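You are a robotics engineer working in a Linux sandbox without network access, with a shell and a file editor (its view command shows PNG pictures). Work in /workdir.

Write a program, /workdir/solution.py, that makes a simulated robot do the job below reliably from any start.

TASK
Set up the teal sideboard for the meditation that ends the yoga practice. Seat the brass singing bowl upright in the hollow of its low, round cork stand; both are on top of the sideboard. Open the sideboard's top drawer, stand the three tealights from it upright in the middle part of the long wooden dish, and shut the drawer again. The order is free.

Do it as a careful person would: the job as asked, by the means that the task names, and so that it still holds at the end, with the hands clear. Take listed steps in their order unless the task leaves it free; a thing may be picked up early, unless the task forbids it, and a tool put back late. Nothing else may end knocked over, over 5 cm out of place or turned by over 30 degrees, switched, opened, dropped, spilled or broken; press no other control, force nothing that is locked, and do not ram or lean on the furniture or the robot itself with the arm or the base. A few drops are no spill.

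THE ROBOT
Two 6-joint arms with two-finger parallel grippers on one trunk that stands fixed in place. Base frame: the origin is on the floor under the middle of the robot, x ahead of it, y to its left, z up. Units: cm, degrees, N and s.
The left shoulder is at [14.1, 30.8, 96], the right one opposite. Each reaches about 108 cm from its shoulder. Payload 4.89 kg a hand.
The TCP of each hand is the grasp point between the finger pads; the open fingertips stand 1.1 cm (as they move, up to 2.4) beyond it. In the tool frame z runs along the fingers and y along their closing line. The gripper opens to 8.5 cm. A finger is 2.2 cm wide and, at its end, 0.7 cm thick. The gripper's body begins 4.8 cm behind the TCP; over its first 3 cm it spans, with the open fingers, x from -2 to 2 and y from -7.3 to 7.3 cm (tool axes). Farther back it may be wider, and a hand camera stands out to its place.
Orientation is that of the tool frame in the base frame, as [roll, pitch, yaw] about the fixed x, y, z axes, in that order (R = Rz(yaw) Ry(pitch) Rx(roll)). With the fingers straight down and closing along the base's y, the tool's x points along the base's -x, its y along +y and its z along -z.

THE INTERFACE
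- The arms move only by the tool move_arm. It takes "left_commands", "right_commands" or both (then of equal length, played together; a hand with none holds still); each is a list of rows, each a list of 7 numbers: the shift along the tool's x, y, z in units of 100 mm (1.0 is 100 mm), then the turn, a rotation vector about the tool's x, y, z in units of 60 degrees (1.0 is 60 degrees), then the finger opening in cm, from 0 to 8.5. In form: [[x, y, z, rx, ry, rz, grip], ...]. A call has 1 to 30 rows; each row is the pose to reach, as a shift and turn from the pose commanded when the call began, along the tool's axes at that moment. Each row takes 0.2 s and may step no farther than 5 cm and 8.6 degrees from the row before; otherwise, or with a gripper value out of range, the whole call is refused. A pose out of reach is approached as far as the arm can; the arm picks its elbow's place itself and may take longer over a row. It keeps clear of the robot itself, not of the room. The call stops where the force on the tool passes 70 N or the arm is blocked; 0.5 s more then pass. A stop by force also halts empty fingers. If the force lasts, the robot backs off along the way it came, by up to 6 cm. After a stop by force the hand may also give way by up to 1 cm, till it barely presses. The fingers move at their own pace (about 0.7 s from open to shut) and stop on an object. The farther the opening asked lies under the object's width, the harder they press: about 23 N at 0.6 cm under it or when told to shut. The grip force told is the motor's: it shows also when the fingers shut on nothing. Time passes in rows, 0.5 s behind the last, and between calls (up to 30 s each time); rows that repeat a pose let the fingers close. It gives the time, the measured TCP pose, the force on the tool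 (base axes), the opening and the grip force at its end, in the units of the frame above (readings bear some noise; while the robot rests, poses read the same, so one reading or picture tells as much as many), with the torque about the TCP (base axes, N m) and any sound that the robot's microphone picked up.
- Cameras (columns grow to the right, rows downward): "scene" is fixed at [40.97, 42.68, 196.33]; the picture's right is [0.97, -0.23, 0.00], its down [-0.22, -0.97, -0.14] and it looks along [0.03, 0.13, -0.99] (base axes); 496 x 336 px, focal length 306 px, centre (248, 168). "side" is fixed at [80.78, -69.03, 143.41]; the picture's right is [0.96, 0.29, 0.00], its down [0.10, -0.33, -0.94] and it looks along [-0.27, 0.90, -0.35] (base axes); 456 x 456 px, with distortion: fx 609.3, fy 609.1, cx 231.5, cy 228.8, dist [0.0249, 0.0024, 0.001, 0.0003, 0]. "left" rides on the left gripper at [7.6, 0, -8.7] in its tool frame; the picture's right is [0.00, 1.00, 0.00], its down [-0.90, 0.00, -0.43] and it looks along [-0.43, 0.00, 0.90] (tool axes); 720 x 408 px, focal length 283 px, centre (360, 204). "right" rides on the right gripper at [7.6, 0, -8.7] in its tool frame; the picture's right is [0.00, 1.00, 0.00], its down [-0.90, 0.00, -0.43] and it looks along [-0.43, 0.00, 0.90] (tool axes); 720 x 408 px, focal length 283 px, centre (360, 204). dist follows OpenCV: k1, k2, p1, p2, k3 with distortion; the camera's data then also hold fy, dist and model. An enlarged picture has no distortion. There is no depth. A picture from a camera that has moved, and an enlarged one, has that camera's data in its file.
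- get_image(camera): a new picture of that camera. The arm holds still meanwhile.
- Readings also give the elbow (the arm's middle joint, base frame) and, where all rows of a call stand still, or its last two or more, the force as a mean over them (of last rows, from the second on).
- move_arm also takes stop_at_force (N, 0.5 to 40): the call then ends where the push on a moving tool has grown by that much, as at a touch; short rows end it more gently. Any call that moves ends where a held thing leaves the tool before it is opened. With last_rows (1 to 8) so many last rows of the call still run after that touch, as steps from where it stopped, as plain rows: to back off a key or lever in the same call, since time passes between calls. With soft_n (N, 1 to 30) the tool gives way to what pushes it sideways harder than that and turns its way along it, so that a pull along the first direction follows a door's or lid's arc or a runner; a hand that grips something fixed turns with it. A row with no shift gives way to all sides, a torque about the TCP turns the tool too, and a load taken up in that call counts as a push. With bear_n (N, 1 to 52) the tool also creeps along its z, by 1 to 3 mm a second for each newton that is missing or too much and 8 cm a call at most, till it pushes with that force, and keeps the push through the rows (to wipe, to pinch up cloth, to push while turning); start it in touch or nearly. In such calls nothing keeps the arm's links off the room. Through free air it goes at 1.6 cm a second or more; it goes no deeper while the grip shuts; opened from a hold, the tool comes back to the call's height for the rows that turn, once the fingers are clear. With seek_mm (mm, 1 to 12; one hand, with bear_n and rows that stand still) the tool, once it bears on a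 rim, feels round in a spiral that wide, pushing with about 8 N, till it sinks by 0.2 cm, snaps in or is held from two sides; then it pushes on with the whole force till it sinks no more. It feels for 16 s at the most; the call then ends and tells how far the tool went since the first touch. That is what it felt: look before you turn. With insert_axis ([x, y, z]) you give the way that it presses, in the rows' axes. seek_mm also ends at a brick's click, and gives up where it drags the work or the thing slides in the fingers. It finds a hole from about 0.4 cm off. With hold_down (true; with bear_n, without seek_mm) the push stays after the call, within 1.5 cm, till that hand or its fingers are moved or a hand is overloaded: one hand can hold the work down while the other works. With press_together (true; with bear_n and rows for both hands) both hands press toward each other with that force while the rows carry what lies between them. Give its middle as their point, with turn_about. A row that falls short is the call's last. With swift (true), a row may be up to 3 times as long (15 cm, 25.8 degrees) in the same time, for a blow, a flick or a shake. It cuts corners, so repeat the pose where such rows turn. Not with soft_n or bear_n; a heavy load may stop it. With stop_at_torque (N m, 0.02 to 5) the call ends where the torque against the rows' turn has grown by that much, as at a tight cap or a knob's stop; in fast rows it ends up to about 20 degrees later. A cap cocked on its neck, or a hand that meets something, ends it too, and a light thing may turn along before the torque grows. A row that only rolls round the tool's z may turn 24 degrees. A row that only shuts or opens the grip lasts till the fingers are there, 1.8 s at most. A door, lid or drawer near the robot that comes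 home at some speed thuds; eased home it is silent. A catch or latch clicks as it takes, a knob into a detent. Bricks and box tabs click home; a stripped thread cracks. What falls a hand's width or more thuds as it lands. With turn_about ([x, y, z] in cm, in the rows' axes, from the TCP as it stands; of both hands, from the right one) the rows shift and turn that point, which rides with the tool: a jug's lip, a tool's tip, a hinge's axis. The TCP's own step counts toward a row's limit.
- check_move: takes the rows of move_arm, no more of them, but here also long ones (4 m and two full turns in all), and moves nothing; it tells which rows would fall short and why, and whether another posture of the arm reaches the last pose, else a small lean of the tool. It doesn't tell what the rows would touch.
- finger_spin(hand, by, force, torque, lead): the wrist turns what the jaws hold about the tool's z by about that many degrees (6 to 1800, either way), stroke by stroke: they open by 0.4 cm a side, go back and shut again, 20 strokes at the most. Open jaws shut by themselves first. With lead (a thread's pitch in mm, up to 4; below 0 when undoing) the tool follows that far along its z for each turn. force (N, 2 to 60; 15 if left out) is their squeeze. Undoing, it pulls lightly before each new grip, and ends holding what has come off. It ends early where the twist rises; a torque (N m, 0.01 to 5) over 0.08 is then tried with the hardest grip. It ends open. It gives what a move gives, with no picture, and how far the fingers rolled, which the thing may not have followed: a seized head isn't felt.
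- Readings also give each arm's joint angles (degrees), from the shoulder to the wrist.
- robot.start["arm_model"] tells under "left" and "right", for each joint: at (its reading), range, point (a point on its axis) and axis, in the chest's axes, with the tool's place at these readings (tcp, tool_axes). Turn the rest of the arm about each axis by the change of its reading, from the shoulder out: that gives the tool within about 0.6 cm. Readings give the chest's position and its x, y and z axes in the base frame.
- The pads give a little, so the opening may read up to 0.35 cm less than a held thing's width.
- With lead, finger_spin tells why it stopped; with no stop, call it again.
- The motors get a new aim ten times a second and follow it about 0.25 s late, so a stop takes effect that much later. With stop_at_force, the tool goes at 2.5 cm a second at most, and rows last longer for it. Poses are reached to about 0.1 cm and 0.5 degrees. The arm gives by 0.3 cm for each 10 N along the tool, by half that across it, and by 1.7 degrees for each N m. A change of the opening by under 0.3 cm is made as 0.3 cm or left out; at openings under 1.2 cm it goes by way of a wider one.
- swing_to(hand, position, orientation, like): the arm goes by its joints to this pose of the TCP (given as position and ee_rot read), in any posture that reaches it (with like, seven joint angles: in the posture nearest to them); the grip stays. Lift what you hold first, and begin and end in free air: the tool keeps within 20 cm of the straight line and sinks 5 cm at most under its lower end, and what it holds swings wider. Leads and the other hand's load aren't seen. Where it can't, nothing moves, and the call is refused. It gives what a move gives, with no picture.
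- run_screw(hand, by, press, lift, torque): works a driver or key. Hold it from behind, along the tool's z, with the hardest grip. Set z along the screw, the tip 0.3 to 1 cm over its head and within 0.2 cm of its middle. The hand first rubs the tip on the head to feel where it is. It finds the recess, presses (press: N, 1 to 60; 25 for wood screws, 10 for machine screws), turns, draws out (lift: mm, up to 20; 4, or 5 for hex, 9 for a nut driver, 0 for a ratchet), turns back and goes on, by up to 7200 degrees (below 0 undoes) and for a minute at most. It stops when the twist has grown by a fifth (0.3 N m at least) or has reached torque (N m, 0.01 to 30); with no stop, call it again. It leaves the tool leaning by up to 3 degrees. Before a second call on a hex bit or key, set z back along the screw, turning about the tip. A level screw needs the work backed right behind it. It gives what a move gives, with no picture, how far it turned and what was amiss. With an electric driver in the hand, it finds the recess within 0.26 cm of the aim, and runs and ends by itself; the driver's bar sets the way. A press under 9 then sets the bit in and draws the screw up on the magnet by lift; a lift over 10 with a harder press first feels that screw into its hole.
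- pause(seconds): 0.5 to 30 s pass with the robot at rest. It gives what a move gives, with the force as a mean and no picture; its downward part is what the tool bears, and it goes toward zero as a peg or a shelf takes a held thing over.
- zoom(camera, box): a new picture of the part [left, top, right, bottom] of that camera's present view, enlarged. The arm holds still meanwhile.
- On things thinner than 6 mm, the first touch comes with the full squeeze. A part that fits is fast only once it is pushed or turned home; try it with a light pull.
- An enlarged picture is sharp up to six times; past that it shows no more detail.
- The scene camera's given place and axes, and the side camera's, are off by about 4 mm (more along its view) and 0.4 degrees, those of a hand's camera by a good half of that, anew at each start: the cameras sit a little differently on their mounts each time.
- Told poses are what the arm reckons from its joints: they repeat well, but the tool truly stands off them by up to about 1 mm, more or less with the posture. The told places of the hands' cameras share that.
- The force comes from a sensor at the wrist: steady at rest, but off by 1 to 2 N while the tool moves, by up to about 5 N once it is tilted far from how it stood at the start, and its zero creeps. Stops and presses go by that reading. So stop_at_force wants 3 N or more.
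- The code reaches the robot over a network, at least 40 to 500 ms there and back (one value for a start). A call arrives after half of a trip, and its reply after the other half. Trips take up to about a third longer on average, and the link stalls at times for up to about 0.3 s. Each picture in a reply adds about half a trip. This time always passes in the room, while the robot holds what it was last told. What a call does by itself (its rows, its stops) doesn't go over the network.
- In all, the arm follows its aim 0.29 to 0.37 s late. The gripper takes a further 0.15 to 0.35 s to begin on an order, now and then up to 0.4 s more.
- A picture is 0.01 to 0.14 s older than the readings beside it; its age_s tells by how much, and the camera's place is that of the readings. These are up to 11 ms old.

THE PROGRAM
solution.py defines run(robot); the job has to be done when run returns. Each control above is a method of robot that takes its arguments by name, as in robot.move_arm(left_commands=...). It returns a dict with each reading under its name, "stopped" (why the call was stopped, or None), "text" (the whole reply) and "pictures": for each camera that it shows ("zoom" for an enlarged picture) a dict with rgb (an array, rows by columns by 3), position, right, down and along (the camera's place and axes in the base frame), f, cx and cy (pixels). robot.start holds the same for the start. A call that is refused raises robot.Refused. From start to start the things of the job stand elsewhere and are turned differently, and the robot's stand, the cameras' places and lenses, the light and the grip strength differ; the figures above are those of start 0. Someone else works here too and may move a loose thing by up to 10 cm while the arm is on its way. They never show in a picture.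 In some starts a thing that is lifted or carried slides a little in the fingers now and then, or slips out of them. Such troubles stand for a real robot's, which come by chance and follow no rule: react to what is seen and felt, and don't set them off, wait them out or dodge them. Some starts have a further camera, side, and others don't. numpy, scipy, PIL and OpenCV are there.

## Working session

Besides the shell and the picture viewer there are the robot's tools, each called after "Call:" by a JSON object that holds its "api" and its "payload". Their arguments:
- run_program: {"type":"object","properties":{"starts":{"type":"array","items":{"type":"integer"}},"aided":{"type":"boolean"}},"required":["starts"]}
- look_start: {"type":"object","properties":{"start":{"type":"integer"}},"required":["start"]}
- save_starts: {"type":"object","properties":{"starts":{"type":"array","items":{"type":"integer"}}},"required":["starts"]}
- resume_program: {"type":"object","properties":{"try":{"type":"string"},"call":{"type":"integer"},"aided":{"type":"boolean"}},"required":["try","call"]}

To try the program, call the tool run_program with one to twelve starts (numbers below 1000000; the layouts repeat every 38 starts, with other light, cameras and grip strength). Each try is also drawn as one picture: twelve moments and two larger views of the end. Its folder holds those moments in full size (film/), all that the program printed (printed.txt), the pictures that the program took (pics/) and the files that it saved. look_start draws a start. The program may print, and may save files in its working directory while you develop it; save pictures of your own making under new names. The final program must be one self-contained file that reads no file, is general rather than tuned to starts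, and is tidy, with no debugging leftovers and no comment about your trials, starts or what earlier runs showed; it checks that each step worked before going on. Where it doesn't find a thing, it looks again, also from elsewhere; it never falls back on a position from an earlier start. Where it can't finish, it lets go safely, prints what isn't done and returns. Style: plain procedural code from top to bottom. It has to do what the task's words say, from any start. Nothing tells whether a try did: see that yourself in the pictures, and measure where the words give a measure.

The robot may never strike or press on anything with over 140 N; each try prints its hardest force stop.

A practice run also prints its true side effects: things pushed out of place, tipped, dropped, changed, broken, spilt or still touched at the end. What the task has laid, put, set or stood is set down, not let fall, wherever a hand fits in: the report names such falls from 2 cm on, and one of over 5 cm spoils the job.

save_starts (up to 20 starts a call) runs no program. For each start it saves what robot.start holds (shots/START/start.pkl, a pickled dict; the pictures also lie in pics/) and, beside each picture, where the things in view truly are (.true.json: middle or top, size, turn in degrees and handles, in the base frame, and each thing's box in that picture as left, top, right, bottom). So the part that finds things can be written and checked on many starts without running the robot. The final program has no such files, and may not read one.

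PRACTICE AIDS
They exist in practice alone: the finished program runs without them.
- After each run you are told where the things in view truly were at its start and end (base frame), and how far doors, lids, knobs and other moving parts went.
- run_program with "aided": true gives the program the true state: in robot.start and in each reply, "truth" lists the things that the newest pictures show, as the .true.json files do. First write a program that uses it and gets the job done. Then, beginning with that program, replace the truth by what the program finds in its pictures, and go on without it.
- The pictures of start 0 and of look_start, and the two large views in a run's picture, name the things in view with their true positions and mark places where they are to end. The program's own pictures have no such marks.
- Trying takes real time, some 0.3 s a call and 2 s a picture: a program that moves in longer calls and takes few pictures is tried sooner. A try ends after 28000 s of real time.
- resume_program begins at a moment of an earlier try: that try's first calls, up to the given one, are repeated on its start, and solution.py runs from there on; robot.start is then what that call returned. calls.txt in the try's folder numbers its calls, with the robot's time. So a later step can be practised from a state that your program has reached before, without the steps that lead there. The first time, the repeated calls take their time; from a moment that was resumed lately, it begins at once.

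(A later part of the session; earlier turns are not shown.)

View /workdir/runs/044_start41034/film.png

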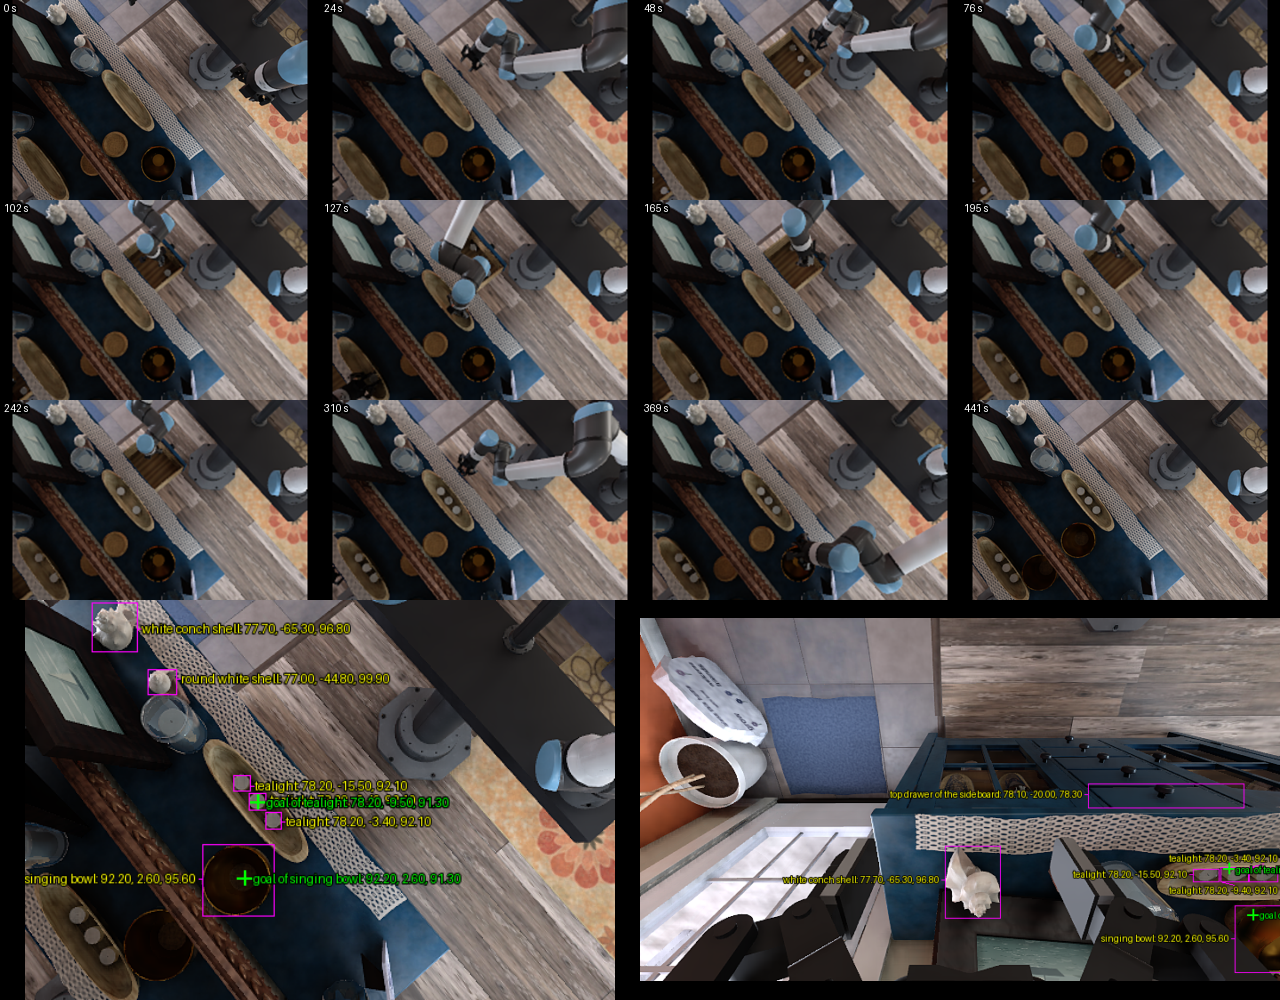

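Call:
{"api": "run_program", "payload": {"starts": [41036,41037,41038,41039,41040,41041,41042,41043,41044,41045,41046,41047]}}

```text
start 41036: the program ran to its end; ended at 395 s after 151 calls; force stops 0; side effects: none; picture: runs/045_start41036/film.png
truly, at the start (base frame, cm): singing bowl middle [93.2, 22.5, 94.7], turned -176.0 degrees; bowl ring top [100.5, 3.2, 91.3], turned 24.0 degrees; top drawer of the sideboard middle [83.1, -20.0, 78.3], slid to 0.0 (shut 0.0, open 24.0); long dish top [83.2, -9.5, 91.3], turned -90.0 degrees; lace runner middle [74.8, -22.3, 90.5], its own corners [[70.4, 31.9, 90.6], [69.9, -76.0, 90.6], [78.4, -76.5, 90.6], [78.8, 31.5, 90.6]], 100% lying open; round white shell middle [82.0, -44.8, 99.9], turned -165.0 degrees
truly, at the end (base frame, cm): singing bowl middle [96.8, 3.1, 95.7], turned -173.0 degrees; bowl ring top [96.8, 3.1, 91.3], turned 25.0 degrees; top drawer of the sideboard middle [83.1, -20.0, 78.3], slid to 0.0 (shut 0.0, open 24.0); tealight middle [83.0, -9.4, 92.1], turned -28.0 degrees; long dish top [83.2, -9.5, 91.3], turned -90.0 degrees; tealight middle [83.1, -15.4, 92.1], turned -153.0 degrees; tealight middle [83.0, -3.5, 92.1], turned -55.0 degrees; white conch shell middle [82.7, -65.3, 96.8], turned -145.0 degrees
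truly, parts that move: top drawer of the sideboard slides from 0 (shut) to 240 (open) mm: 0 at the start, 0 to 240 on the way, 0 at the end; second drawer of the sideboard slides from 0 (shut) to 240 (open) mm: 0 at the start, 0 to 0 on the way, 0 at the end; middle drawer of the sideboard slides from 0 (shut) to 240 (open) mm: 0 at the start, 0 to 0 on the way, 0 at the end; right glass door of the sideboard turns from 0 (shut) to 105 (open) degrees: 0 at the start, 0 to 0 on the way, 0 at the end; left glass door of the sideboard turns from 0 (shut) to 105 (open) degrees: 0 at the start, 0 to 0 on the way, 0 at the end

start 41037: the program ran to its end; ended at 374 s after 148 calls; force stops 0; side effects: none; picture: runs/045_start41037/film.png
truly, at the start (base frame, cm): singing bowl middle [84.0, 31.0, 94.7], turned -90.0 degrees; bowl ring top [91.4, 15.4, 91.3], turned 90.0 degrees; top drawer of the sideboard middle [78.1, -10.0, 78.3], slid to 0.0 (shut 0.0, open 24.0); long dish top [81.0, -1.3, 91.3], turned -11.0 degrees; lace runner middle [69.8, -12.3, 90.5], its own corners [[65.4, 42.0, 90.6], [64.9, -66.0, 90.6], [73.4, -66.5, 90.6], [73.8, 41.5, 90.6]], 100% lying open; round white shell middle [77.0, -34.8, 99.9], turned -165.0 degrees; candle glass middle [81.2, -24.2, 98.0], turned -90.0 degrees; pale blue candle middle [81.2, -24.2, 96.6], turned -90.0 degrees
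truly, at the end (base frame, cm): singing bowl middle [91.3, 15.3, 95.6], turned -85.0 degrees; bowl ring top [91.3, 15.3, 91.3], turned 90.0 degrees; top drawer of the sideboard middle [78.1, -10.0, 78.3], slid to 0.0 (shut 0.0, open 24.0); tealight middle [75.0, -0.2, 92.2], turned 144.0 degrees; long dish top [81.0, -1.3, 91.3], turned -11.0 degrees; tealight middle [86.9, -2.6, 92.2], turned 36.0 degrees; tealight middle [80.7, -1.5, 92.2], turned -139.0 degrees; white conch shell middle [77.7, -55.3, 96.8], turned -145.0 degrees; ink flower tile middle [81.6, 49.5, 98.7], turned -122.0 degrees
truly, parts that move: top drawer of the sideboard slides from 0 (shut) to 240 (open) mm: 0 at the start, 0 to 240 on the way, 0 at the end; second drawer of the sideboard slides from 0 (shut) to 240 (open) mm: 0 at the start, 0 to 0 on the way, 0 at the end; middle drawer of the sideboard slides from 0 (shut) to 240 (open) mm: 0 at the start, 0 to 0 on the way, 0 at the end; left glass door of the sideboard turns from 0 (shut) to 105 (open) degrees: 0 at the start, 0 to 0 on the way, 0 at the end; right glass door of the sideboard turns from 0 (shut) to 105 (open) degrees: 0 at the start, 0 to 0 on the way, 0 at the end

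start 41038: the program ran to its end; ended at 429 s after 178 calls; force stops 0; side effects: none; picture: runs/045_start41038/film.png
truly, at the start (base frame, cm): singing bowl middle [82.3, 22.2, 94.7], turned -93.0 degrees; bowl ring top [89.7, 1.8, 91.3], turned 39.0 degrees; top drawer of the sideboard middle [73.1, -20.0, 78.3], slid to 0.0 (shut 0.0, open 24.0); long dish top [73.2, -9.5, 91.3], turned -90.0 degrees; lace runner middle [64.8, -22.3, 90.5], its own corners [[60.4, 31.9, 90.6], [59.9, -76.0, 90.6], [68.4, -76.5, 90.6], [68.8, 31.5, 90.6]], 100% lying open; candle glass middle [76.2, -34.2, 98.0], turned -90.0 degrees; pale blue candle middle [76.2, -34.2, 96.6], turned -90.0 degrees; round white shell middle [72.0, -44.8, 99.9], turned -165.0 degrees; long wooden dish middle [73.2, -9.5, 93.0], turned -90.0 degrees; small wooden plinth middle [72.5, -44.2, 93.6], turned -100.0 degrees
truly, at the end (base frame, cm): singing bowl middle [87.0, 1.6, 95.6], turned -89.0 degrees; bowl ring top [87.0, 1.6, 91.3], turned 39.0 degrees; top drawer of the sideboard middle [73.1, -20.0, 78.3], slid to 0.0 (shut 0.0, open 24.0); tealight middle [73.1, -3.5, 92.1], turned -42.0 degrees; long dish top [73.2, -9.5, 91.3], turned -90.0 degrees; tealight middle [72.9, -15.4, 92.1], turned 93.0 degrees; tealight middle [72.9, -9.4, 92.1], turned 157.0 degrees; white conch shell middle [72.7, -65.3, 96.8], turned -145.0 degrees; round white shell middle [72.0, -44.8, 99.9], turned -165.0 degrees; sailboat picture in the dark frame middle [88.5, -52.0, 107.8], turned -97.0 degrees
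truly, parts that move: top drawer of the sideboard slides from 0 (shut) to 240 (open) mm: 0 at the start, 0 to 240 on the way, 0 at the end; second drawer of the sideboard slides from 0 (shut) to 240 (open) mm: 0 at the start, 0 to 0 on the way, 0 at the end; middle drawer of the sideboard slides from 0 (shut) to 240 (open) mm: 0 at the start, 0 to 0 on the way, 0 at the end; left glass door of the sideboard turns from 0 (shut) to 105 (open) degrees: 0 at the start, 0 to 0 on the way, 0 at the end; right glass door of the sideboard turns from 0 (shut) to 105 (open) degrees: 0 at the start, 0 to 0 on the way, 0 at the end
Setback: the tealight is not where it was.

start 41039: the program ran to its end; ended at 453 s after 179 calls; force stops 0; side effects: none; picture: runs/045_start41039/film.png
truly, at the start (base frame, cm): singing bowl middle [93.2, 26.0, 94.7], turned -177.0 degrees; bowl ring top [94.0, 7.2, 91.3], turned -70.0 degrees; top drawer of the sideboard middle [78.1, -10.0, 78.3], slid to 0.0 (shut 0.0, open 24.0); long dish top [78.2, 0.5, 91.3], turned -90.0 degrees; lace runner middle [69.8, -12.3, 90.5], its own corners [[65.4, 41.9, 90.6], [64.9, -66.0, 90.6], [73.4, -66.5, 90.6], [73.8, 41.5, 90.6]], 100% lying open; round white shell middle [77.0, -34.8, 99.9], turned -165.0 degrees; candle glass middle [81.2, -24.2, 98.0], turned -90.0 degrees; pale blue candle middle [81.2, -24.2, 96.6], turned -90.0 degrees; small wooden plinth middle [77.5, -34.2, 93.6], turned -100.0 degrees; long wooden dish middle [78.2, 0.5, 93.0], turned -90.0 degrees
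truly, at the end (base frame, cm): singing bowl middle [92.1, 7.1, 95.7], turned -174.0 degrees; bowl ring top [92.1, 7.1, 91.3], turned -70.0 degrees; top drawer of the sideboard middle [78.1, -10.0, 78.3], slid to -0.0 (shut 0.0, open 24.0); tealight middle [78.1, -5.5, 92.1], turned -172.0 degrees; long dish top [78.2, 0.5, 91.3], turned -90.0 degrees; tealight middle [78.1, 6.4, 92.1], turned -81.0 degrees; tealight middle [78.2, 0.5, 92.1], turned -81.0 degrees; white conch shell middle [77.7, -55.3, 96.8], turned -145.0 degrees; ink flower tile middle [81.6, 49.5, 98.7], turned -122.0 degrees
truly, parts that move: top drawer of the sideboard slides from 0 (shut) to 240 (open) mm: 0 at the start, 0 to 240 on the way, -0 at the end; second drawer of the sideboard slides from 0 (shut) to 240 (open) mm: 0 at the start, 0 to 0 on the way, 0 at the end; middle drawer of the sideboard slides from 0 (shut) to 240 (open) mm: 0 at the start, 0 to 0 on the way, 0 at the end; left glass door of the sideboard turns from 0 (shut) to 105 (open) degrees: 0 at the start, 0 to 0 on the way, 0 at the end; right glass door of the sideboard turns from 0 (shut) to 105 (open) degrees: 0 at the start, 0 to 0 on the way, 0 at the end

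start 41040: the program ran to its end; ended at 413 s after 173 calls; force stops 0; side effects: none; picture: runs/045_start41040/film.png
truly, at the start (base frame, cm): singing bowl middle [44.5, 81.3, 94.7], turned -45.0 degrees; bowl ring top [67.7, 75.8, 91.3], turned 18.0 degrees; top drawer of the sideboard middle [69.4, 48.2, 78.3], slid to 0.0 (shut 0.0, open 24.0); long dish top [62.0, 55.6, 91.3], turned -45.0 degrees; ink flower tile middle [29.8, 92.7, 98.7], turned -77.0 degrees; cork lid middle [36.4, 101.5, 126.6], turned -45.0 degrees; blue speckled glass ball middle [36.4, 101.5, 133.9], turned -45.0 degrees; tall glass jar middle [36.4, 101.5, 107.7], turned -45.0 degrees; carved stopper middle [14.1, 120.2, 102.1], turned -45.0 degrees
truly, at the end (base frame, cm): singing bowl middle [64.9, 72.7, 95.6], turned -40.0 degrees; bowl ring top [64.9, 72.7, 91.3], turned 17.0 degrees; top drawer of the sideboard middle [69.4, 48.2, 78.3], slid to 0.0 (shut 0.0, open 24.0); tealight middle [66.2, 51.5, 92.1], turned -73.0 degrees; long dish top [62.0, 55.6, 91.3], turned -45.0 degrees; tealight middle [57.6, 59.8, 92.1], turned 54.0 degrees; tealight middle [61.9, 55.6, 92.1], turned 91.0 degrees; long wooden dish middle [62.0, 55.6, 93.0], turned -45.0 degrees
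truly, parts that move: top drawer of the sideboard slides from 0 (shut) to 240 (open) mm: 0 at the start, 0 to 240 on the way, 0 at the end; second drawer of the sideboard slides from 0 (shut) to 240 (open) mm: 0 at the start, 0 to 0 on the way, 0 at the end; middle drawer of the sideboard slides from 0 (shut) to 240 (open) mm: 0 at the start, 0 to 0 on the way, 0 at the end; left glass door of the sideboard turns from 0 (shut) to 105 (open) degrees: 0 at the start, 0 to 0 on the way, 0 at the end; right glass door of the sideboard turns from 0 (shut) to 105 (open) degrees: 0 at the start, 0 to 0 on the way, 0 at the end

start 41041: the program ran to its end; ended at 432 s after 166 calls; force stops 0; side effects: none; picture: runs/045_start41041/film.png
truly, at the start (base frame, cm): singing bowl middle [79.0, 26.0, 94.7], turned -90.0 degrees; bowl ring top [88.8, 8.2, 91.3], turned 111.0 degrees; top drawer of the sideboard middle [73.1, -15.0, 78.3], slid to 0.0 (shut 0.0, open 24.0); long dish top [73.2, -4.5, 91.3], turned -90.0 degrees; round white shell middle [72.0, -39.8, 99.9], turned -165.0 degrees; lace runner middle [64.8, -17.3, 90.5], its own corners [[60.4, 37.0, 90.6], [59.9, -71.0, 90.6], [68.4, -71.5, 90.6], [68.8, 36.5, 90.6]], 100% lying open; candle glass middle [76.2, -29.2, 98.0], turned -90.0 degrees; pale blue candle middle [76.2, -29.2, 96.6], turned -90.0 degrees; small wooden plinth middle [72.5, -39.2, 93.6], turned -100.0 degrees; sailboat picture in the dark frame middle [88.5, -47.0, 107.8], turned -97.0 degrees
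truly, at the end (base frame, cm): singing bowl middle [87.1, 7.9, 95.6], turned -85.0 degrees; bowl ring top [87.1, 7.9, 91.3], turned 110.0 degrees; top drawer of the sideboard middle [73.1, -15.0, 78.3], slid to 0.0 (shut 0.0, open 24.0); tealight middle [72.9, -10.4, 92.1], turned 30.0 degrees; long dish top [73.2, -4.5, 91.3], turned -90.0 degrees; tealight middle [73.0, 1.7, 92.1], turned -5.0 degrees; tealight middle [73.2, -4.4, 92.1], turned 27.0 degrees; white conch shell middle [72.7, -60.3, 96.8], turned -145.0 degrees; carved stopper middle [85.0, 75.0, 102.1], turned -90.0 degrees; ink flower tile middle [76.6, 44.5, 98.7], turned -122.0 degrees; cork lid middle [87.5, 46.0, 126.6], turned -90.0 degrees; round white shell middle [72.0, -39.8, 99.9], turned -165.0 degrees; blue speckled glass ball middle [87.5, 46.0, 133.9], turned -90.0 degrees
truly, parts that move: top drawer of the sideboard slides from 0 (shut) to 240 (open) mm: 0 at the start, 0 to 240 on the way, 0 at the end; second drawer of the sideboard slides from 0 (shut) to 240 (open) mm: 0 at the start, 0 to 0 on the way, 0 at the end; middle drawer of the sideboard slides from 0 (shut) to 240 (open) mm: 0 at the start, 0 to 0 on the way, 0 at the end; left glass door of the sideboard turns from 0 (shut) to 105 (open) degrees: 0 at the start, 0 to 0 on the way, 0 at the end; right glass door of the sideboard turns from 0 (shut) to 105 (open) degrees: 0 at the start, 0 to 0 on the way, 0 at the end

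start 41042: the program ran to its end; ended at 441 s after 169 calls; force stops 0; side effects: none; picture: runs/045_start41042/film.png
truly, at the start (base frame, cm): singing bowl middle [88.0, 32.3, 94.7], turned -2.0 degrees; bowl ring top [96.3, 12.1, 91.3], turned -115.0 degrees; top drawer of the sideboard middle [78.1, -10.0, 78.3], slid to 0.0 (shut 0.0, open 24.0); long dish top [78.2, 0.5, 91.3], turned -90.0 degrees; round white shell middle [77.0, -34.8, 99.9], turned -165.0 degrees; lace runner middle [69.8, -12.3, 90.5], its own corners [[65.4, 41.9, 90.6], [64.9, -66.0, 90.6], [73.4, -66.5, 90.6], [73.8, 41.5, 90.6]], 100% lying open; candle glass middle [81.2, -24.2, 98.0], turned -90.0 degrees; pale blue candle middle [81.2, -24.2, 96.6], turned -90.0 degrees; small wooden plinth middle [77.5, -34.2, 93.6], turned -100.0 degrees; long wooden dish middle [78.2, 0.5, 93.0], turned -90.0 degrees
truly, at the end (base frame, cm): singing bowl middle [92.3, 12.0, 95.7], turned 2.0 degrees; bowl ring top [92.3, 11.9, 91.3], turned -116.0 degrees; top drawer of the sideboard middle [78.1, -10.0, 78.3], slid to 0.0 (shut 0.0, open 24.0); tealight middle [78.2, 6.5, 92.1], turned 126.0 degrees; long dish top [78.2, 0.5, 91.3], turned -90.0 degrees; tealight middle [78.0, -5.5, 92.1], turned 59.0 degrees; tealight middle [77.9, 0.5, 92.1], turned 121.0 degrees; white conch shell middle [77.7, -55.3, 96.8], turned -145.0 degrees; ink flower tile middle [81.6, 49.5, 98.7], turned -122.0 degrees
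truly, parts that move: top drawer of the sideboard slides from 0 (shut) to 240 (open) mm: 0 at the start, 0 to 240 on the way, 0 at the end; second drawer of the sideboard slides from 0 (shut) to 240 (open) mm: 0 at the start, 0 to 0 on the way, 0 at the end; middle drawer of the sideboard slides from 0 (shut) to 240 (open) mm: 0 at the start, 0 to 0 on the way, 0 at the end; left glass door of the sideboard turns from 0 (shut) to 105 (open) degrees: 0 at the start, 0 to 0 on the way, 0 at the end; right glass door of the sideboard turns from 0 (shut) to 105 (open) degrees: 0 at the start, 0 to 0 on the way, 0 at the end

start 41043: the program ran to its end; ended at 490 s after 204 calls; force stops 0; side effects: none; picture: runs/045_start41043/film.png
truly, at the start (base frame, cm): singing bowl middle [92.4, 30.1, 94.7], turned -11.0 degrees; bowl ring top [94.1, 9.4, 91.3], turned 61.0 degrees; top drawer of the sideboard middle [78.1, -10.0, 78.3], slid to 0.0 (shut 0.0, open 24.0); long dish top [78.2, 0.5, 91.3], turned -90.0 degrees; lace runner middle [69.8, -12.3, 90.5], its own corners [[65.4, 42.0, 90.6], [64.9, -66.0, 90.6], [73.4, -66.5, 90.6], [73.8, 41.5, 90.6]], 100% lying open; round white shell middle [77.0, -34.8, 99.9], turned -165.0 degrees; candle glass middle [81.2, -24.2, 98.0], turned -90.0 degrees; pale blue candle middle [81.2, -24.2, 96.6], turned -90.0 degrees
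truly, at the end (base frame, cm): singing bowl middle [91.8, 9.2, 95.6], turned -7.0 degrees; bowl ring top [91.8, 9.2, 91.3], turned 60.0 degrees; top drawer of the sideboard middle [78.1, -10.0, 78.3], slid to -0.0 (shut 0.0, open 24.0); tealight middle [78.2, 6.4, 92.1], turned 79.0 degrees; long dish top [78.2, 0.5, 91.3], turned -90.0 degrees; tealight middle [78.2, 0.5, 92.1], turned -119.0 degrees; tealight middle [78.4, -5.4, 92.1], turned -152.0 degrees; white conch shell middle [77.7, -55.3, 96.8], turned -145.0 degrees; ink flower tile middle [81.6, 49.5, 98.7], turned -122.0 degrees
truly, parts that move: top drawer of the sideboard slides from 0 (shut) to 240 (open) mm: 0 at the start, 0 to 240 on the way, -0 at the end; second drawer of the sideboard slides from 0 (shut) to 240 (open) mm: 0 at the start, 0 to 0 on the way, 0 at the end; middle drawer of the sideboard slides from 0 (shut) to 240 (open) mm: 0 at the start, 0 to 0 on the way, 0 at the end; left glass door of the sideboard turns from 0 (shut) to 105 (open) degrees: 0 at the start, 0 to 0 on the way, 0 at the end; right glass door of the sideboard turns from 0 (shut) to 105 (open) degrees: 0 at the start, 0 to 0 on the way, 0 at the end

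start 41044: the program ran to its end; ended at 440 s after 169 calls; force stops 0; side effects: none; picture: runs/045_start41044/film.png
truly, at the start (base frame, cm): singing bowl middle [91.4, 31.0, 94.7], turned 98.0 degrees; bowl ring top [93.2, 11.4, 91.3], turned 155.0 degrees; top drawer of the sideboard middle [78.1, -10.0, 78.3], slid to 0.0 (shut 0.0, open 24.0); long dish top [78.2, 0.5, 91.3], turned -90.0 degrees; lace runner middle [69.8, -12.3, 90.5], its own corners [[65.4, 41.9, 90.6], [64.9, -66.0, 90.6], [73.4, -66.5, 90.6], [73.8, 41.5, 90.6]], 100% lying open; round white shell middle [77.0, -34.8, 99.9], turned -165.0 degrees; candle glass middle [81.2, -24.2, 98.0], turned -90.0 degrees; pale blue candle middle [81.2, -24.2, 96.6], turned -90.0 degrees; small wooden plinth middle [77.5, -34.2, 93.6], turned -100.0 degrees; long wooden dish middle [78.2, 0.5, 93.0], turned -90.0 degrees
truly, at the end (base frame, cm): singing bowl middle [91.7, 11.3, 95.6], turned 105.0 degrees; bowl ring top [91.7, 11.3, 91.3], turned 155.0 degrees; top drawer of the sideboard middle [78.1, -10.0, 78.3], slid to -0.0 (shut 0.0, open 24.0); tealight middle [78.1, 0.4, 92.1], turned -134.0 degrees; long dish top [78.2, 0.5, 91.3], turned -90.0 degrees; tealight middle [78.1, -5.5, 92.1], turned -8.0 degrees; tealight middle [78.2, 6.4, 92.1], turned 113.0 degrees; white conch shell middle [77.7, -55.3, 96.8], turned -145.0 degrees; ink flower tile middle [81.6, 49.5, 98.7], turned -122.0 degrees
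truly, parts that move: top drawer of the sideboard slides from 0 (shut) to 240 (open) mm: 0 at the start, 0 to 240 on the way, -0 at the end; second drawer of the sideboard slides from 0 (shut) to 240 (open) mm: 0 at the start, 0 to 0 on the way, 0 at the end; middle drawer of the sideboard slides from 0 (shut) to 240 (open) mm: 0 at the start, 0 to 0 on the way, 0 at the end; right glass door of the sideboard turns from 0 (shut) to 105 (open) degrees: 0 at the start, 0 to 0 on the way, 0 at the end; left glass door of the sideboard turns from 0 (shut) to 105 (open) degrees: 0 at the start, 0 to 0 on the way, 0 at the end

start 41045: the program ran to its end; ended at 478 s after 180 calls; force stops 0; side effects: none; picture: runs/045_start41045/film.png
truly, at the start (base frame, cm): singing bowl middle [91.8, 31.2, 94.7], turned 177.0 degrees; bowl ring top [93.1, 12.0, 91.3], turned -132.0 degrees; top drawer of the sideboard middle [78.1, -10.0, 78.3], slid to 0.0 (shut 0.0, open 24.0); long dish top [78.2, 0.5, 91.3], turned -90.0 degrees; lace runner middle [69.8, -12.3, 90.5], its own corners [[65.4, 42.0, 90.6], [64.9, -66.0, 90.6], [73.4, -66.5, 90.6], [73.8, 41.5, 90.6]], 100% lying open; round white shell middle [77.0, -34.8, 99.9], turned -165.0 degrees; candle glass middle [81.2, -24.2, 98.0], turned -90.0 degrees; pale blue candle middle [81.2, -24.2, 96.6], turned -90.0 degrees; long wooden dish middle [78.2, 0.5, 93.0], turned -90.0 degrees
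truly, at the end (base frame, cm): singing bowl middle [91.9, 11.7, 95.7], turned -177.0 degrees; bowl ring top [91.9, 11.7, 91.3], turned -131.0 degrees; top drawer of the sideboard middle [78.1, -10.0, 78.3], slid to 0.0 (shut 0.0, open 24.0); tealight middle [78.1, 0.9, 92.1], turned 151.0 degrees; long dish top [78.2, 0.5, 91.3], turned -90.0 degrees; tealight middle [78.0, -5.3, 92.1], turned -90.0 degrees; tealight middle [78.1, 6.8, 92.1], turned 8.0 degrees; white conch shell middle [77.7, -55.3, 96.8], turned -145.0 degrees; ink flower tile middle [81.6, 49.5, 98.7], turned -122.0 degrees
truly, parts that move: top drawer of the sideboard slides from 0 (shut) to 240 (open) mm: 0 at the start, 0 to 240 on the way, 0 at the end; second drawer of the sideboard slides from 0 (shut) to 240 (open) mm: 0 at the start, 0 to 0 on the way, 0 at the end; middle drawer of the sideboard slides from 0 (shut) to 240 (open) mm: 0 at the start, 0 to 0 on the way, 0 at the end; right glass door of the sideboard turns from 0 (shut) to 105 (open) degrees: 0 at the start, 0 to 0 on the way, 0 at the end; left glass door of the sideboard turns from 0 (shut) to 105 (open) degrees: 0 at the start, 0 to 0 on the way, 0 at the end
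Setback: the bowl is not where it was.

start 41046: the program ran to its end; ended at 476 s after 176 calls; force stops 0; side effects: none; picture: runs/045_start41046/film.png
truly, at the start (base frame, cm): singing bowl middle [87.1, 29.6, 94.7], turned 103.0 degrees; bowl ring top [89.2, 6.0, 91.3], turned 40.0 degrees; top drawer of the sideboard middle [73.1, -10.0, 78.3], slid to 0.0 (shut 0.0, open 24.0); long dish top [73.2, 0.5, 91.3], turned -90.0 degrees; round white shell middle [72.0, -34.8, 99.9], turned -165.0 degrees; candle glass middle [76.2, -24.2, 98.0], turned -90.0 degrees; pale blue candle middle [76.2, -24.2, 96.6], turned -90.0 degrees; lace runner middle [64.8, -12.3, 90.5], its own corners [[60.4, 41.9, 90.6], [59.9, -66.0, 90.6], [68.4, -66.5, 90.6], [68.8, 41.5, 90.6]], 100% lying open; small wooden plinth middle [72.5, -34.2, 93.6], turned -100.0 degrees; sailboat picture in the dark frame middle [88.5, -42.0, 107.8], turned -97.0 degrees
truly, at the end (base frame, cm): singing bowl middle [87.4, 5.9, 95.7], turned 106.0 degrees; bowl ring top [87.4, 5.9, 91.3], turned 40.0 degrees; top drawer of the sideboard middle [73.1, -10.0, 78.3], slid to 0.0 (shut 0.0, open 24.0); tealight middle [73.0, -5.4, 92.1], turned 153.0 degrees; long dish top [73.2, 0.5, 91.3], turned -90.0 degrees; tealight middle [73.2, 6.5, 92.1], turned 171.0 degrees; tealight middle [73.1, 0.5, 92.1], turned -46.0 degrees; white conch shell middle [72.7, -55.3, 96.8], turned -145.0 degrees; ink flower tile middle [76.6, 49.5, 98.7], turned -122.0 degrees; cork lid middle [87.5, 51.0, 126.6], turned -90.0 degrees; blue speckled glass ball middle [87.5, 51.0, 133.9], turned -90.0 degrees; carved stopper middle [85.0, 80.0, 102.1], turned -90.0 degrees
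truly, parts that move: top drawer of the sideboard slides from 0 (shut) to 240 (open) mm: 0 at the start, 0 to 240 on the way, 0 at the end; second drawer of the sideboard slides from 0 (shut) to 240 (open) mm: 0 at the start, 0 to 0 on the way, 0 at the end; middle drawer of the sideboard slides from 0 (shut) to 240 (open) mm: 0 at the start, 0 to 0 on the way, 0 at the end; left glass door of the sideboard turns from 0 (shut) to 105 (open) degrees: 0 at the start, 0 to 0 on the way, 0 at the end

start 41047: the program ran to its end; ended at 377 s after 154 calls; force stops 0; side effects: none; picture: runs/045_start41047/film.png
truly, at the start (base frame, cm): singing bowl middle [79.0, 26.0, 94.7], turned -90.0 degrees; bowl ring top [87.5, 7.9, 91.3], turned 35.0 degrees; top drawer of the sideboard middle [73.1, -15.0, 78.3], slid to 0.0 (shut 0.0, open 24.0); long dish top [73.2, -4.5, 91.3], turned -90.0 degrees; round white shell middle [72.0, -39.8, 99.9], turned -165.0 degrees; small wooden plinth middle [72.5, -39.2, 93.6], turned -100.0 degrees; candle glass middle [76.2, -29.2, 98.0], turned -90.0 degrees; pale blue candle middle [76.2, -29.2, 96.6], turned -90.0 degrees; sailboat picture in the dark frame middle [88.5, -47.0, 107.8], turned -97.0 degrees; lace runner middle [64.8, -17.3, 90.5], its own corners [[60.4, 37.0, 90.6], [59.9, -71.0, 90.6], [68.4, -71.5, 90.6], [68.8, 36.5, 90.6]], 100% lying open; white conch shell middle [72.7, -60.3, 96.8], turned -145.0 degrees; long wooden dish middle [73.2, -4.5, 93.0], turned -90.0 degrees
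truly, at the end (base frame, cm): singing bowl middle [86.7, 7.7, 95.7], turned -85.0 degrees; bowl ring top [86.7, 7.7, 91.3], turned 35.0 degrees; top drawer of the sideboard middle [73.1, -15.0, 78.3], slid to -0.0 (shut 0.0, open 24.0); tealight middle [73.2, -10.4, 92.1], turned 35.0 degrees; long dish top [73.2, -4.5, 91.3], turned -90.0 degrees; tealight middle [73.0, 1.5, 92.1], turned -33.0 degrees; tealight middle [73.1, -4.4, 92.1], turned 117.0 degrees; white conch shell middle [72.7, -60.3, 96.8], turned -145.0 degrees; ink flower tile middle [76.6, 44.5, 98.7], turned -122.0 degrees; cork lid middle [87.5, 46.0, 126.6], turned -90.0 degrees; round white shell middle [72.0, -39.8, 99.9], turned -165.0 degrees
truly, parts that move: top drawer of the sideboard slides from 0 (shut) to 240 (open) mm: 0 at the start, 0 to 240 on the way, -0 at the end; second drawer of the sideboard slides from 0 (shut) to 240 (open) mm: 0 at the start, 0 to 0 on the way, 0 at the end; middle drawer of the sideboard slides from 0 (shut) to 240 (open) mm: 0 at the start, 0 to 0 on the way, 0 at the end; left glass door of the sideboard turns from 0 (shut) to 105 (open) degrees: 0 at the start, 0 to 0 on the way, 0 at the end; right glass door of the sideboard turns from 0 (shut) to 105 (open) degrees: 0 at the start, 0 to 0 on the way, 0 at the end
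```

Call:
{"api": "run_program", "payload": {"starts": [41048,41049,41050,41051,41052,41053,41054]}}

```text
start 41048: the program ran to its end; ended at 532 s after 201 calls; force stops 0; side effects: none; picture: runs/046_start41048/film.png
truly, at the start (base frame, cm): singing bowl middle [80.8, 25.8, 94.7], turned -175.0 degrees; bowl ring top [89.5, 7.2, 91.3], turned -39.0 degrees; top drawer of the sideboard middle [73.1, -15.0, 78.3], slid to 0.0 (shut 0.0, open 24.0); long dish top [73.2, -4.5, 91.3], turned -90.0 degrees; ink flower tile middle [76.6, 44.5, 98.7], turned -122.0 degrees; lace runner middle [64.8, -17.3, 90.5], its own corners [[60.4, 36.9, 90.6], [59.9, -71.0, 90.6], [68.4, -71.5, 90.6], [68.8, 36.5, 90.6]], 100% lying open; cork lid middle [87.5, 46.0, 126.6], turned -90.0 degrees; round white shell middle [72.0, -39.8, 99.9], turned -165.0 degrees; blue speckled glass ball middle [87.5, 46.0, 133.9], turned -90.0 degrees
truly, at the end (base frame, cm): singing bowl middle [87.0, 7.1, 95.6], turned -171.0 degrees; bowl ring top [87.0, 7.1, 91.3], turned -40.0 degrees; top drawer of the sideboard middle [73.1, -15.0, 78.3], slid to 0.0 (shut 0.0, open 24.0); tealight middle [73.1, 1.7, 92.1], turned 156.0 degrees; long dish top [73.2, -4.5, 91.3], turned -90.0 degrees; tealight middle [73.1, -10.2, 92.1], turned 134.0 degrees; tealight middle [73.2, -4.2, 92.1], turned -150.0 degrees; white conch shell middle [72.7, -60.3, 96.8], turned -145.0 degrees; carved stopper middle [85.0, 75.0, 102.1], turned -90.0 degrees; ink flower tile middle [76.6, 44.5, 98.7], turned -122.0 degrees; cork lid middle [87.5, 46.0, 126.6], turned -90.0 degrees; round white shell middle [72.0, -39.8, 99.9], turned -165.0 degrees; blue speckled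 glass ball middle [87.5, 46.0, 133.9], turned -90.0 degrees
truly, parts that move: top drawer of the sideboard slides from 0 (shut) to 240 (open) mm: 0 at the start, 0 to 240 on the way, 0 at the end; second drawer of the sideboard slides from 0 (shut) to 240 (open) mm: 0 at the start, 0 to 0 on the way, 0 at the end; middle drawer of the sideboard slides from 0 (shut) to 240 (open) mm: 0 at the start, 0 to 0 on the way, 0 at the end; left glass door of the sideboard turns from 0 (shut) to 105 (open) degrees: 0 at the start, 0 to 0 on the way, 0 at the end; right glass door of the sideboard turns from 0 (shut) to 105 (open) degrees: 0 at the start, 0 to 0 on the way, 0 at the end
Setback: the bowl is not where it was.
Setback: the place is out of reach.
Setback: the place is out of reach.

start 41049: the program ran to its end; ended at 413 s after 173 calls; force stops 0; side effects: none; picture: runs/046_start41049/film.png
truly, at the start (base frame, cm): singing bowl middle [89.1, 27.1, 94.7], turned 12.0 degrees; bowl ring top [90.9, -0.6, 91.3], turned 102.0 degrees; top drawer of the sideboard middle [73.1, -15.0, 78.3], slid to 0.0 (shut 0.0, open 24.0); long dish top [73.2, -4.5, 91.3], turned -90.0 degrees; round white shell middle [72.0, -39.8, 99.9], turned -165.0 degrees; lace runner middle [64.8, -17.3, 90.5], its own corners [[60.4, 36.9, 90.6], [59.9, -71.0, 90.6], [68.4, -71.5, 90.6], [68.8, 36.5, 90.6]], 100% lying open; candle glass middle [76.2, -29.2, 98.0], turned -90.0 degrees; pale blue candle middle [76.2, -29.2, 96.6], turned -90.0 degrees; small wooden plinth middle [72.5, -39.2, 93.6], turned -100.0 degrees; sailboat picture in the dark frame middle [88.5, -47.0, 107.8], turned -97.0 degrees; long wooden dish middle [73.2, -4.5,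 93.0], turned -90.0 degrees; ink flower tile middle [76.6, 44.5, 98.7], turned -122.0 degrees
truly, at the end (base frame, cm): singing bowl middle [86.8, -0.7, 95.7], turned 16.0 degrees; bowl ring top [86.8, -0.7, 91.3], turned 102.0 degrees; top drawer of the sideboard middle [73.1, -15.0, 78.3], slid to -0.0 (shut 0.0, open 24.0); tealight middle [73.1, 1.6, 92.1], turned -22.0 degrees; long dish top [73.2, -4.5, 91.3], turned -90.0 degrees; tealight middle [73.1, -10.3, 92.1], turned -170.0 degrees; tealight middle [73.1, -4.1, 92.1], turned 88.0 degrees; white conch shell middle [72.7, -60.3, 96.8], turned -145.0 degrees; carved stopper middle [85.0, 75.0, 102.1], turned -90.0 degrees; ink flower tile middle [76.6, 44.5, 98.7], turned -122.0 degrees; round white shell middle [72.0, -39.8, 99.9], turned -165.0 degrees
truly, parts that move: top drawer of the sideboard slides from 0 (shut) to 240 (open) mm: 0 at the start, 0 to 240 on the way, -0 at the end; second drawer of the sideboard slides from 0 (shut) to 240 (open) mm: 0 at the start, 0 to 0 on the way, 0 at the end; middle drawer of the sideboard slides from 0 (shut) to 240 (open) mm: 0 at the start, 0 to 0 on the way, 0 at the end; left glass door of the sideboard turns from 0 (shut) to 105 (open) degrees: 0 at the start, 0 to 0 on the way, 0 at the end; right glass door of the sideboard turns from 0 (shut) to 105 (open) degrees: 0 at the start, 0 to 0 on the way, 0 at the end

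start 41050: the program ran to its end; ended at 422 s after 169 calls; force stops 0; side effects: none; picture: runs/046_start41050/film.png
truly, at the start (base frame, cm): singing bowl middle [98.6, 26.8, 94.7], turned -81.0 degrees; bowl ring top [98.1, 7.0, 91.3], turned 3.0 degrees; top drawer of the sideboard middle [83.1, -15.0, 78.3], slid to 0.0 (shut 0.0, open 24.0); long dish top [83.2, -4.5, 91.3], turned -90.0 degrees
truly, at the end (base frame, cm): singing bowl middle [97.0, 6.9, 95.7], turned -77.0 degrees; bowl ring top [97.0, 6.9, 91.3], turned 3.0 degrees; top drawer of the sideboard middle [83.1, -15.0, 78.3], slid to 0.0 (shut 0.0, open 24.0); tealight middle [83.1, -10.4, 92.1], turned 74.0 degrees; long dish top [83.2, -4.5, 91.3], turned -90.0 degrees; tealight middle [83.1, 1.4, 92.1], turned 152.0 degrees; tealight middle [83.3, -4.6, 92.1], turned -122.0 degrees
truly, parts that move: top drawer of the sideboard slides from 0 (shut) to 240 (open) mm: 0 at the start, 0 to 240 on the way, 0 at the end; second drawer of the sideboard slides from 0 (shut) to 240 (open) mm: 0 at the start, 0 to 0 on the way, 0 at the end; middle drawer of the sideboard slides from 0 (shut) to 240 (open) mm: 0 at the start, 0 to 0 on the way, 0 at the end; left glass door of the sideboard turns from 0 (shut) to 105 (open) degrees: 0 at the start, 0 to 0 on the way, 0 at the end; right glass door of the sideboard turns from 0 (shut) to 105 (open) degrees: 0 at the start, 0 to 0 on the way, 0 at the end

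start 41051: the program ran to its end; ended at 411 s after 155 calls; force stops 0; side effects: none; picture: runs/046_start41051/film.png
truly, at the start (base frame, cm): singing bowl middle [80.4, 25.9, 94.7], turned -76.0 degrees; bowl ring top [87.0, -2.4, 91.3], turned -115.0 degrees; top drawer of the sideboard middle [73.1, -15.0, 78.3], slid to 0.0 (shut 0.0, open 24.0); long dish top [73.2, -4.5, 91.3], turned -90.0 degrees; lace runner middle [64.8, -17.3, 90.5], its own corners [[60.4, 36.9, 90.6], [59.9, -71.0, 90.6], [68.4, -71.5, 90.6], [68.8, 36.5, 90.6]], 100% lying open; round white shell middle [72.0, -39.8, 99.9], turned -165.0 degrees
truly, at the end (base frame, cm): singing bowl middle [87.0, -2.6, 95.6], turned -72.0 degrees; bowl ring top [87.0, -2.6, 91.3], turned -115.0 degrees; top drawer of the sideboard middle [73.1, -15.0, 78.3], slid to -0.0 (shut 0.0, open 24.0); tealight middle [73.1, -10.4, 92.1], turned 128.0 degrees; long dish top [73.2, -4.5, 91.3], turned -90.0 degrees; tealight middle [73.1, 1.5, 92.1], turned -152.0 degrees; tealight middle [72.9, -4.4, 92.1], turned -36.0 degrees; white conch shell middle [72.7, -60.3, 96.8], turned -145.0 degrees; carved stopper middle [85.0, 75.0, 102.1], turned -90.0 degrees; ink flower tile middle [76.6, 44.5, 98.7], turned -122.0 degrees; cork lid middle [87.5, 46.0, 126.6], turned -90.0 degrees; round white shell middle [72.0, -39.8, 99.9], turned -165.0 degrees; blue speckled glass ball middle [87.5, 46.0, 133.9], turned -90.0 degrees
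truly, parts that move: top drawer of the sideboard slides from 0 (shut) to 240 (open) mm: 0 at the start, 0 to 240 on the way, -0 at the end; second drawer of the sideboard slides from 0 (shut) to 240 (open) mm: 0 at the start, 0 to 0 on the way, 0 at the end; middle drawer of the sideboard slides from 0 (shut) to 240 (open) mm: 0 at the start, 0 to 0 on the way, 0 at the end; right glass door of the sideboard turns from 0 (shut) to 105 (open) degrees: 0 at the start, 0 to 0 on the way, 0 at the end; left glass door of the sideboard turns from 0 (shut) to 105 (open) degrees: 0 at the start, 0 to 0 on the way, 0 at the end

start 41052: the program ran to its end; ended at 356 s after 147 calls; force stops 0; side effects: none; picture: runs/046_start41052/film.png
truly, at the start (base frame, cm): singing bowl middle [98.8, 22.5, 94.7], turned 17.0 degrees; bowl ring top [96.5, 3.0, 91.3], turned -90.0 degrees; top drawer of the sideboard middle [83.1, -15.0, 78.3], slid to 0.0 (shut 0.0, open 24.0); long dish top [83.2, -4.5, 91.3], turned -90.0 degrees; round white shell middle [82.0, -39.8, 99.9], turned -165.0 degrees; small wooden plinth middle [82.5, -39.2, 93.6], turned -100.0 degrees; candle glass middle [86.2, -29.2, 98.0], turned -90.0 degrees; pale blue candle middle [86.2, -29.2, 96.6], turned -90.0 degrees; lace runner middle [74.8, -17.3, 90.5], its own corners [[70.4, 37.0, 90.6], [69.9, -71.0, 90.6], [78.4, -71.5, 90.6], [78.8, 36.5, 90.6]], 100% lying open; sailboat picture in the dark frame middle [98.5, -47.0, 107.8], turned -97.0 degrees; white conch shell middle [82.7, -60.3, 96.8], turned -145.0 degrees
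truly, at the end (base frame, cm): singing bowl middle [96.4, 2.8, 95.6], turned 22.0 degrees; bowl ring top [96.4, 2.8, 91.3], turned -90.0 degrees; top drawer of the sideboard middle [83.1, -15.0, 78.3], slid to 0.0 (shut 0.0, open 24.0); tealight middle [83.0, -4.5, 92.1], turned 47.0 degrees; long dish top [83.2, -4.5, 91.3], turned -90.0 degrees; tealight middle [83.1, -10.3, 92.1], turned 167.0 degrees; tealight middle [83.3, 1.3, 92.1], turned 40.0 degrees
truly, parts that move: top drawer of the sideboard slides from 0 (shut) to 240 (open) mm: 0 at the start, 0 to 240 on the way, 0 at the end; second drawer of the sideboard slides from 0 (shut) to 240 (open) mm: 0 at the start, 0 to 0 on the way, 0 at the end; middle drawer of the sideboard slides from 0 (shut) to 240 (open) mm: 0 at the start, 0 to 0 on the way, 0 at the end; right glass door of the sideboard turns from 0 (shut) to 105 (open) degrees: 0 at the start, 0 to 0 on the way, 0 at the end; left glass door of the sideboard turns from 0 (shut) to 105 (open) degrees: 0 at the start, 0 to 0 on the way, 0 at the end

start 41053: the program ran to its end; ended at 356 s after 154 calls; force stops 0; side effects: none; picture: runs/046_start41053/film.png
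truly, at the start (base frame, cm): singing bowl middle [89.0, 20.7, 94.7], turned 165.0 degrees; bowl ring top [89.8, 1.1, 91.3], turned -10.0 degrees; top drawer of the sideboard middle [73.1, -20.0, 78.3], slid to 0.0 (shut 0.0, open 24.0); long dish top [69.7, -6.4, 91.4], turned -86.0 degrees; lace runner middle [64.8, -22.3, 90.5], its own corners [[60.4, 32.0, 90.6], [59.9, -76.0, 90.6], [68.4, -76.5, 90.6], [68.8, 31.5, 90.6]], 100% lying open; round white shell middle [72.0, -44.8, 99.9], turned -165.0 degrees; candle glass middle [76.2, -34.2, 98.0], turned -90.0 degrees; pale blue candle middle [76.2, -34.2, 96.6], turned -90.0 degrees; small wooden plinth middle [72.5, -44.2, 93.6], turned -100.0 degrees; long wooden dish middle [69.7, -6.4, 93.1], turned -86.0 degrees; ink flower tile middle [76.6, 39.5, 98.7], turned -122.0 degrees
truly, at the end (base frame, cm): singing bowl middle [87.3, 1.0, 95.6], turned 168.0 degrees; bowl ring top [87.3, 1.0, 91.3], turned -10.0 degrees; top drawer of the sideboard middle [73.1, -20.0, 78.3], slid to -0.0 (shut 0.0, open 24.0); tealight middle [70.1, -12.4, 92.2], turned 24.0 degrees; long dish top [69.9, -6.3, 91.4], turned -87.0 degrees; tealight middle [69.6, -0.4, 92.2], turned 88.0 degrees; tealight middle [69.8, -6.4, 92.2], turned -168.0 degrees; white conch shell middle [72.7, -65.3, 96.8], turned -145.0 degrees; round white shell middle [72.0, -44.8, 99.9], turned -165.0 degrees; carved stopper middle [85.0, 70.0, 102.1], turned -90.0 degrees; sailboat picture in the dark frame middle [88.5, -52.0, 107.8], turned -97.0 degrees
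truly, parts that move: top drawer of the sideboard slides from 0 (shut) to 240 (open) mm: 0 at the start, 0 to 240 on the way, -0 at the end; second drawer of the sideboard slides from 0 (shut) to 240 (open) mm: 0 at the start, 0 to 0 on the way, 0 at the end; middle drawer of the sideboard slides from 0 (shut) to 240 (open) mm: 0 at the start, 0 to 0 on the way, 0 at the end; left glass door of the sideboard turns from 0 (shut) to 105 (open) degrees: 0 at the start, 0 to 0 on the way, 0 at the end; right glass door of the sideboard turns from 0 (shut) to 105 (open) degrees: 0 at the start, 0 to 0 on the way, 0 at the end

start 41054: the program ran to its end; ended at 413 s after 167 calls; force stops 0; side effects: none; picture: runs/046_start41054/film.png
truly, at the start (base frame, cm): singing bowl middle [84.7, 31.4, 94.7], turned -83.0 degrees; bowl ring top [90.5, 13.2, 91.3], turned -119.0 degrees; top drawer of the sideboard middle [73.1, -10.0, 78.3], slid to 0.0 (shut 0.0, open 24.0); long dish top [73.2, 0.5, 91.3], turned -90.0 degrees; long wooden dish middle [73.2, 0.5, 93.0], turned -90.0 degrees; ink flower tile middle [76.6, 49.5, 98.7], turned -122.0 degrees; lace runner middle [64.8, -12.3, 90.5], its own corners [[60.4, 42.0, 90.6], [59.9, -66.0, 90.6], [68.4, -66.5, 90.6], [68.8, 41.5, 90.6]], 100% lying open
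truly, at the end (base frame, cm): singing bowl middle [87.2, 13.1, 95.6], turned -77.0 degrees; bowl ring top [87.2, 13.1, 91.3], turned -120.0 degrees; top drawer of the sideboard middle [73.1, -10.0, 78.3], slid to -0.0 (shut 0.0, open 24.0); tealight middle [73.2, 6.3, 92.1], turned 126.0 degrees; long dish top [73.2, 0.5, 91.3], turned -90.0 degrees; tealight middle [73.2, -5.6, 92.1], turned -11.0 degrees; tealight middle [73.2, 0.2, 92.1], turned -150.0 degrees; white conch shell middle [72.7, -55.3, 96.8], turned -145.0 degrees; ink flower tile middle [76.6, 49.5, 98.7], turned -122.0 degrees; cork lid middle [87.5, 51.0, 126.6], turned -90.0 degrees
truly, parts that move: top drawer of the sideboard slides from 0 (shut) to 240 (open) mm: 0 at the start, 0 to 240 on the way, -0 at the end; second drawer of the sideboard slides from 0 (shut) to 240 (open) mm: 0 at the start, 0 to 0 on the way, 0 at the end; middle drawer of the sideboard slides from 0 (shut) to 240 (open) mm: 0 at the start, 0 to 0 on the way, 0 at the end; left glass door of the sideboard turns from 0 (shut) to 105 (open) degrees: 0 at the start, 0 to 0 on the way, 0 at the end; right glass door of the sideboard turns from 0 (shut) to 105 (open) degrees: 0 at the start, 0 to 0 on the way, 0 at the end
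```

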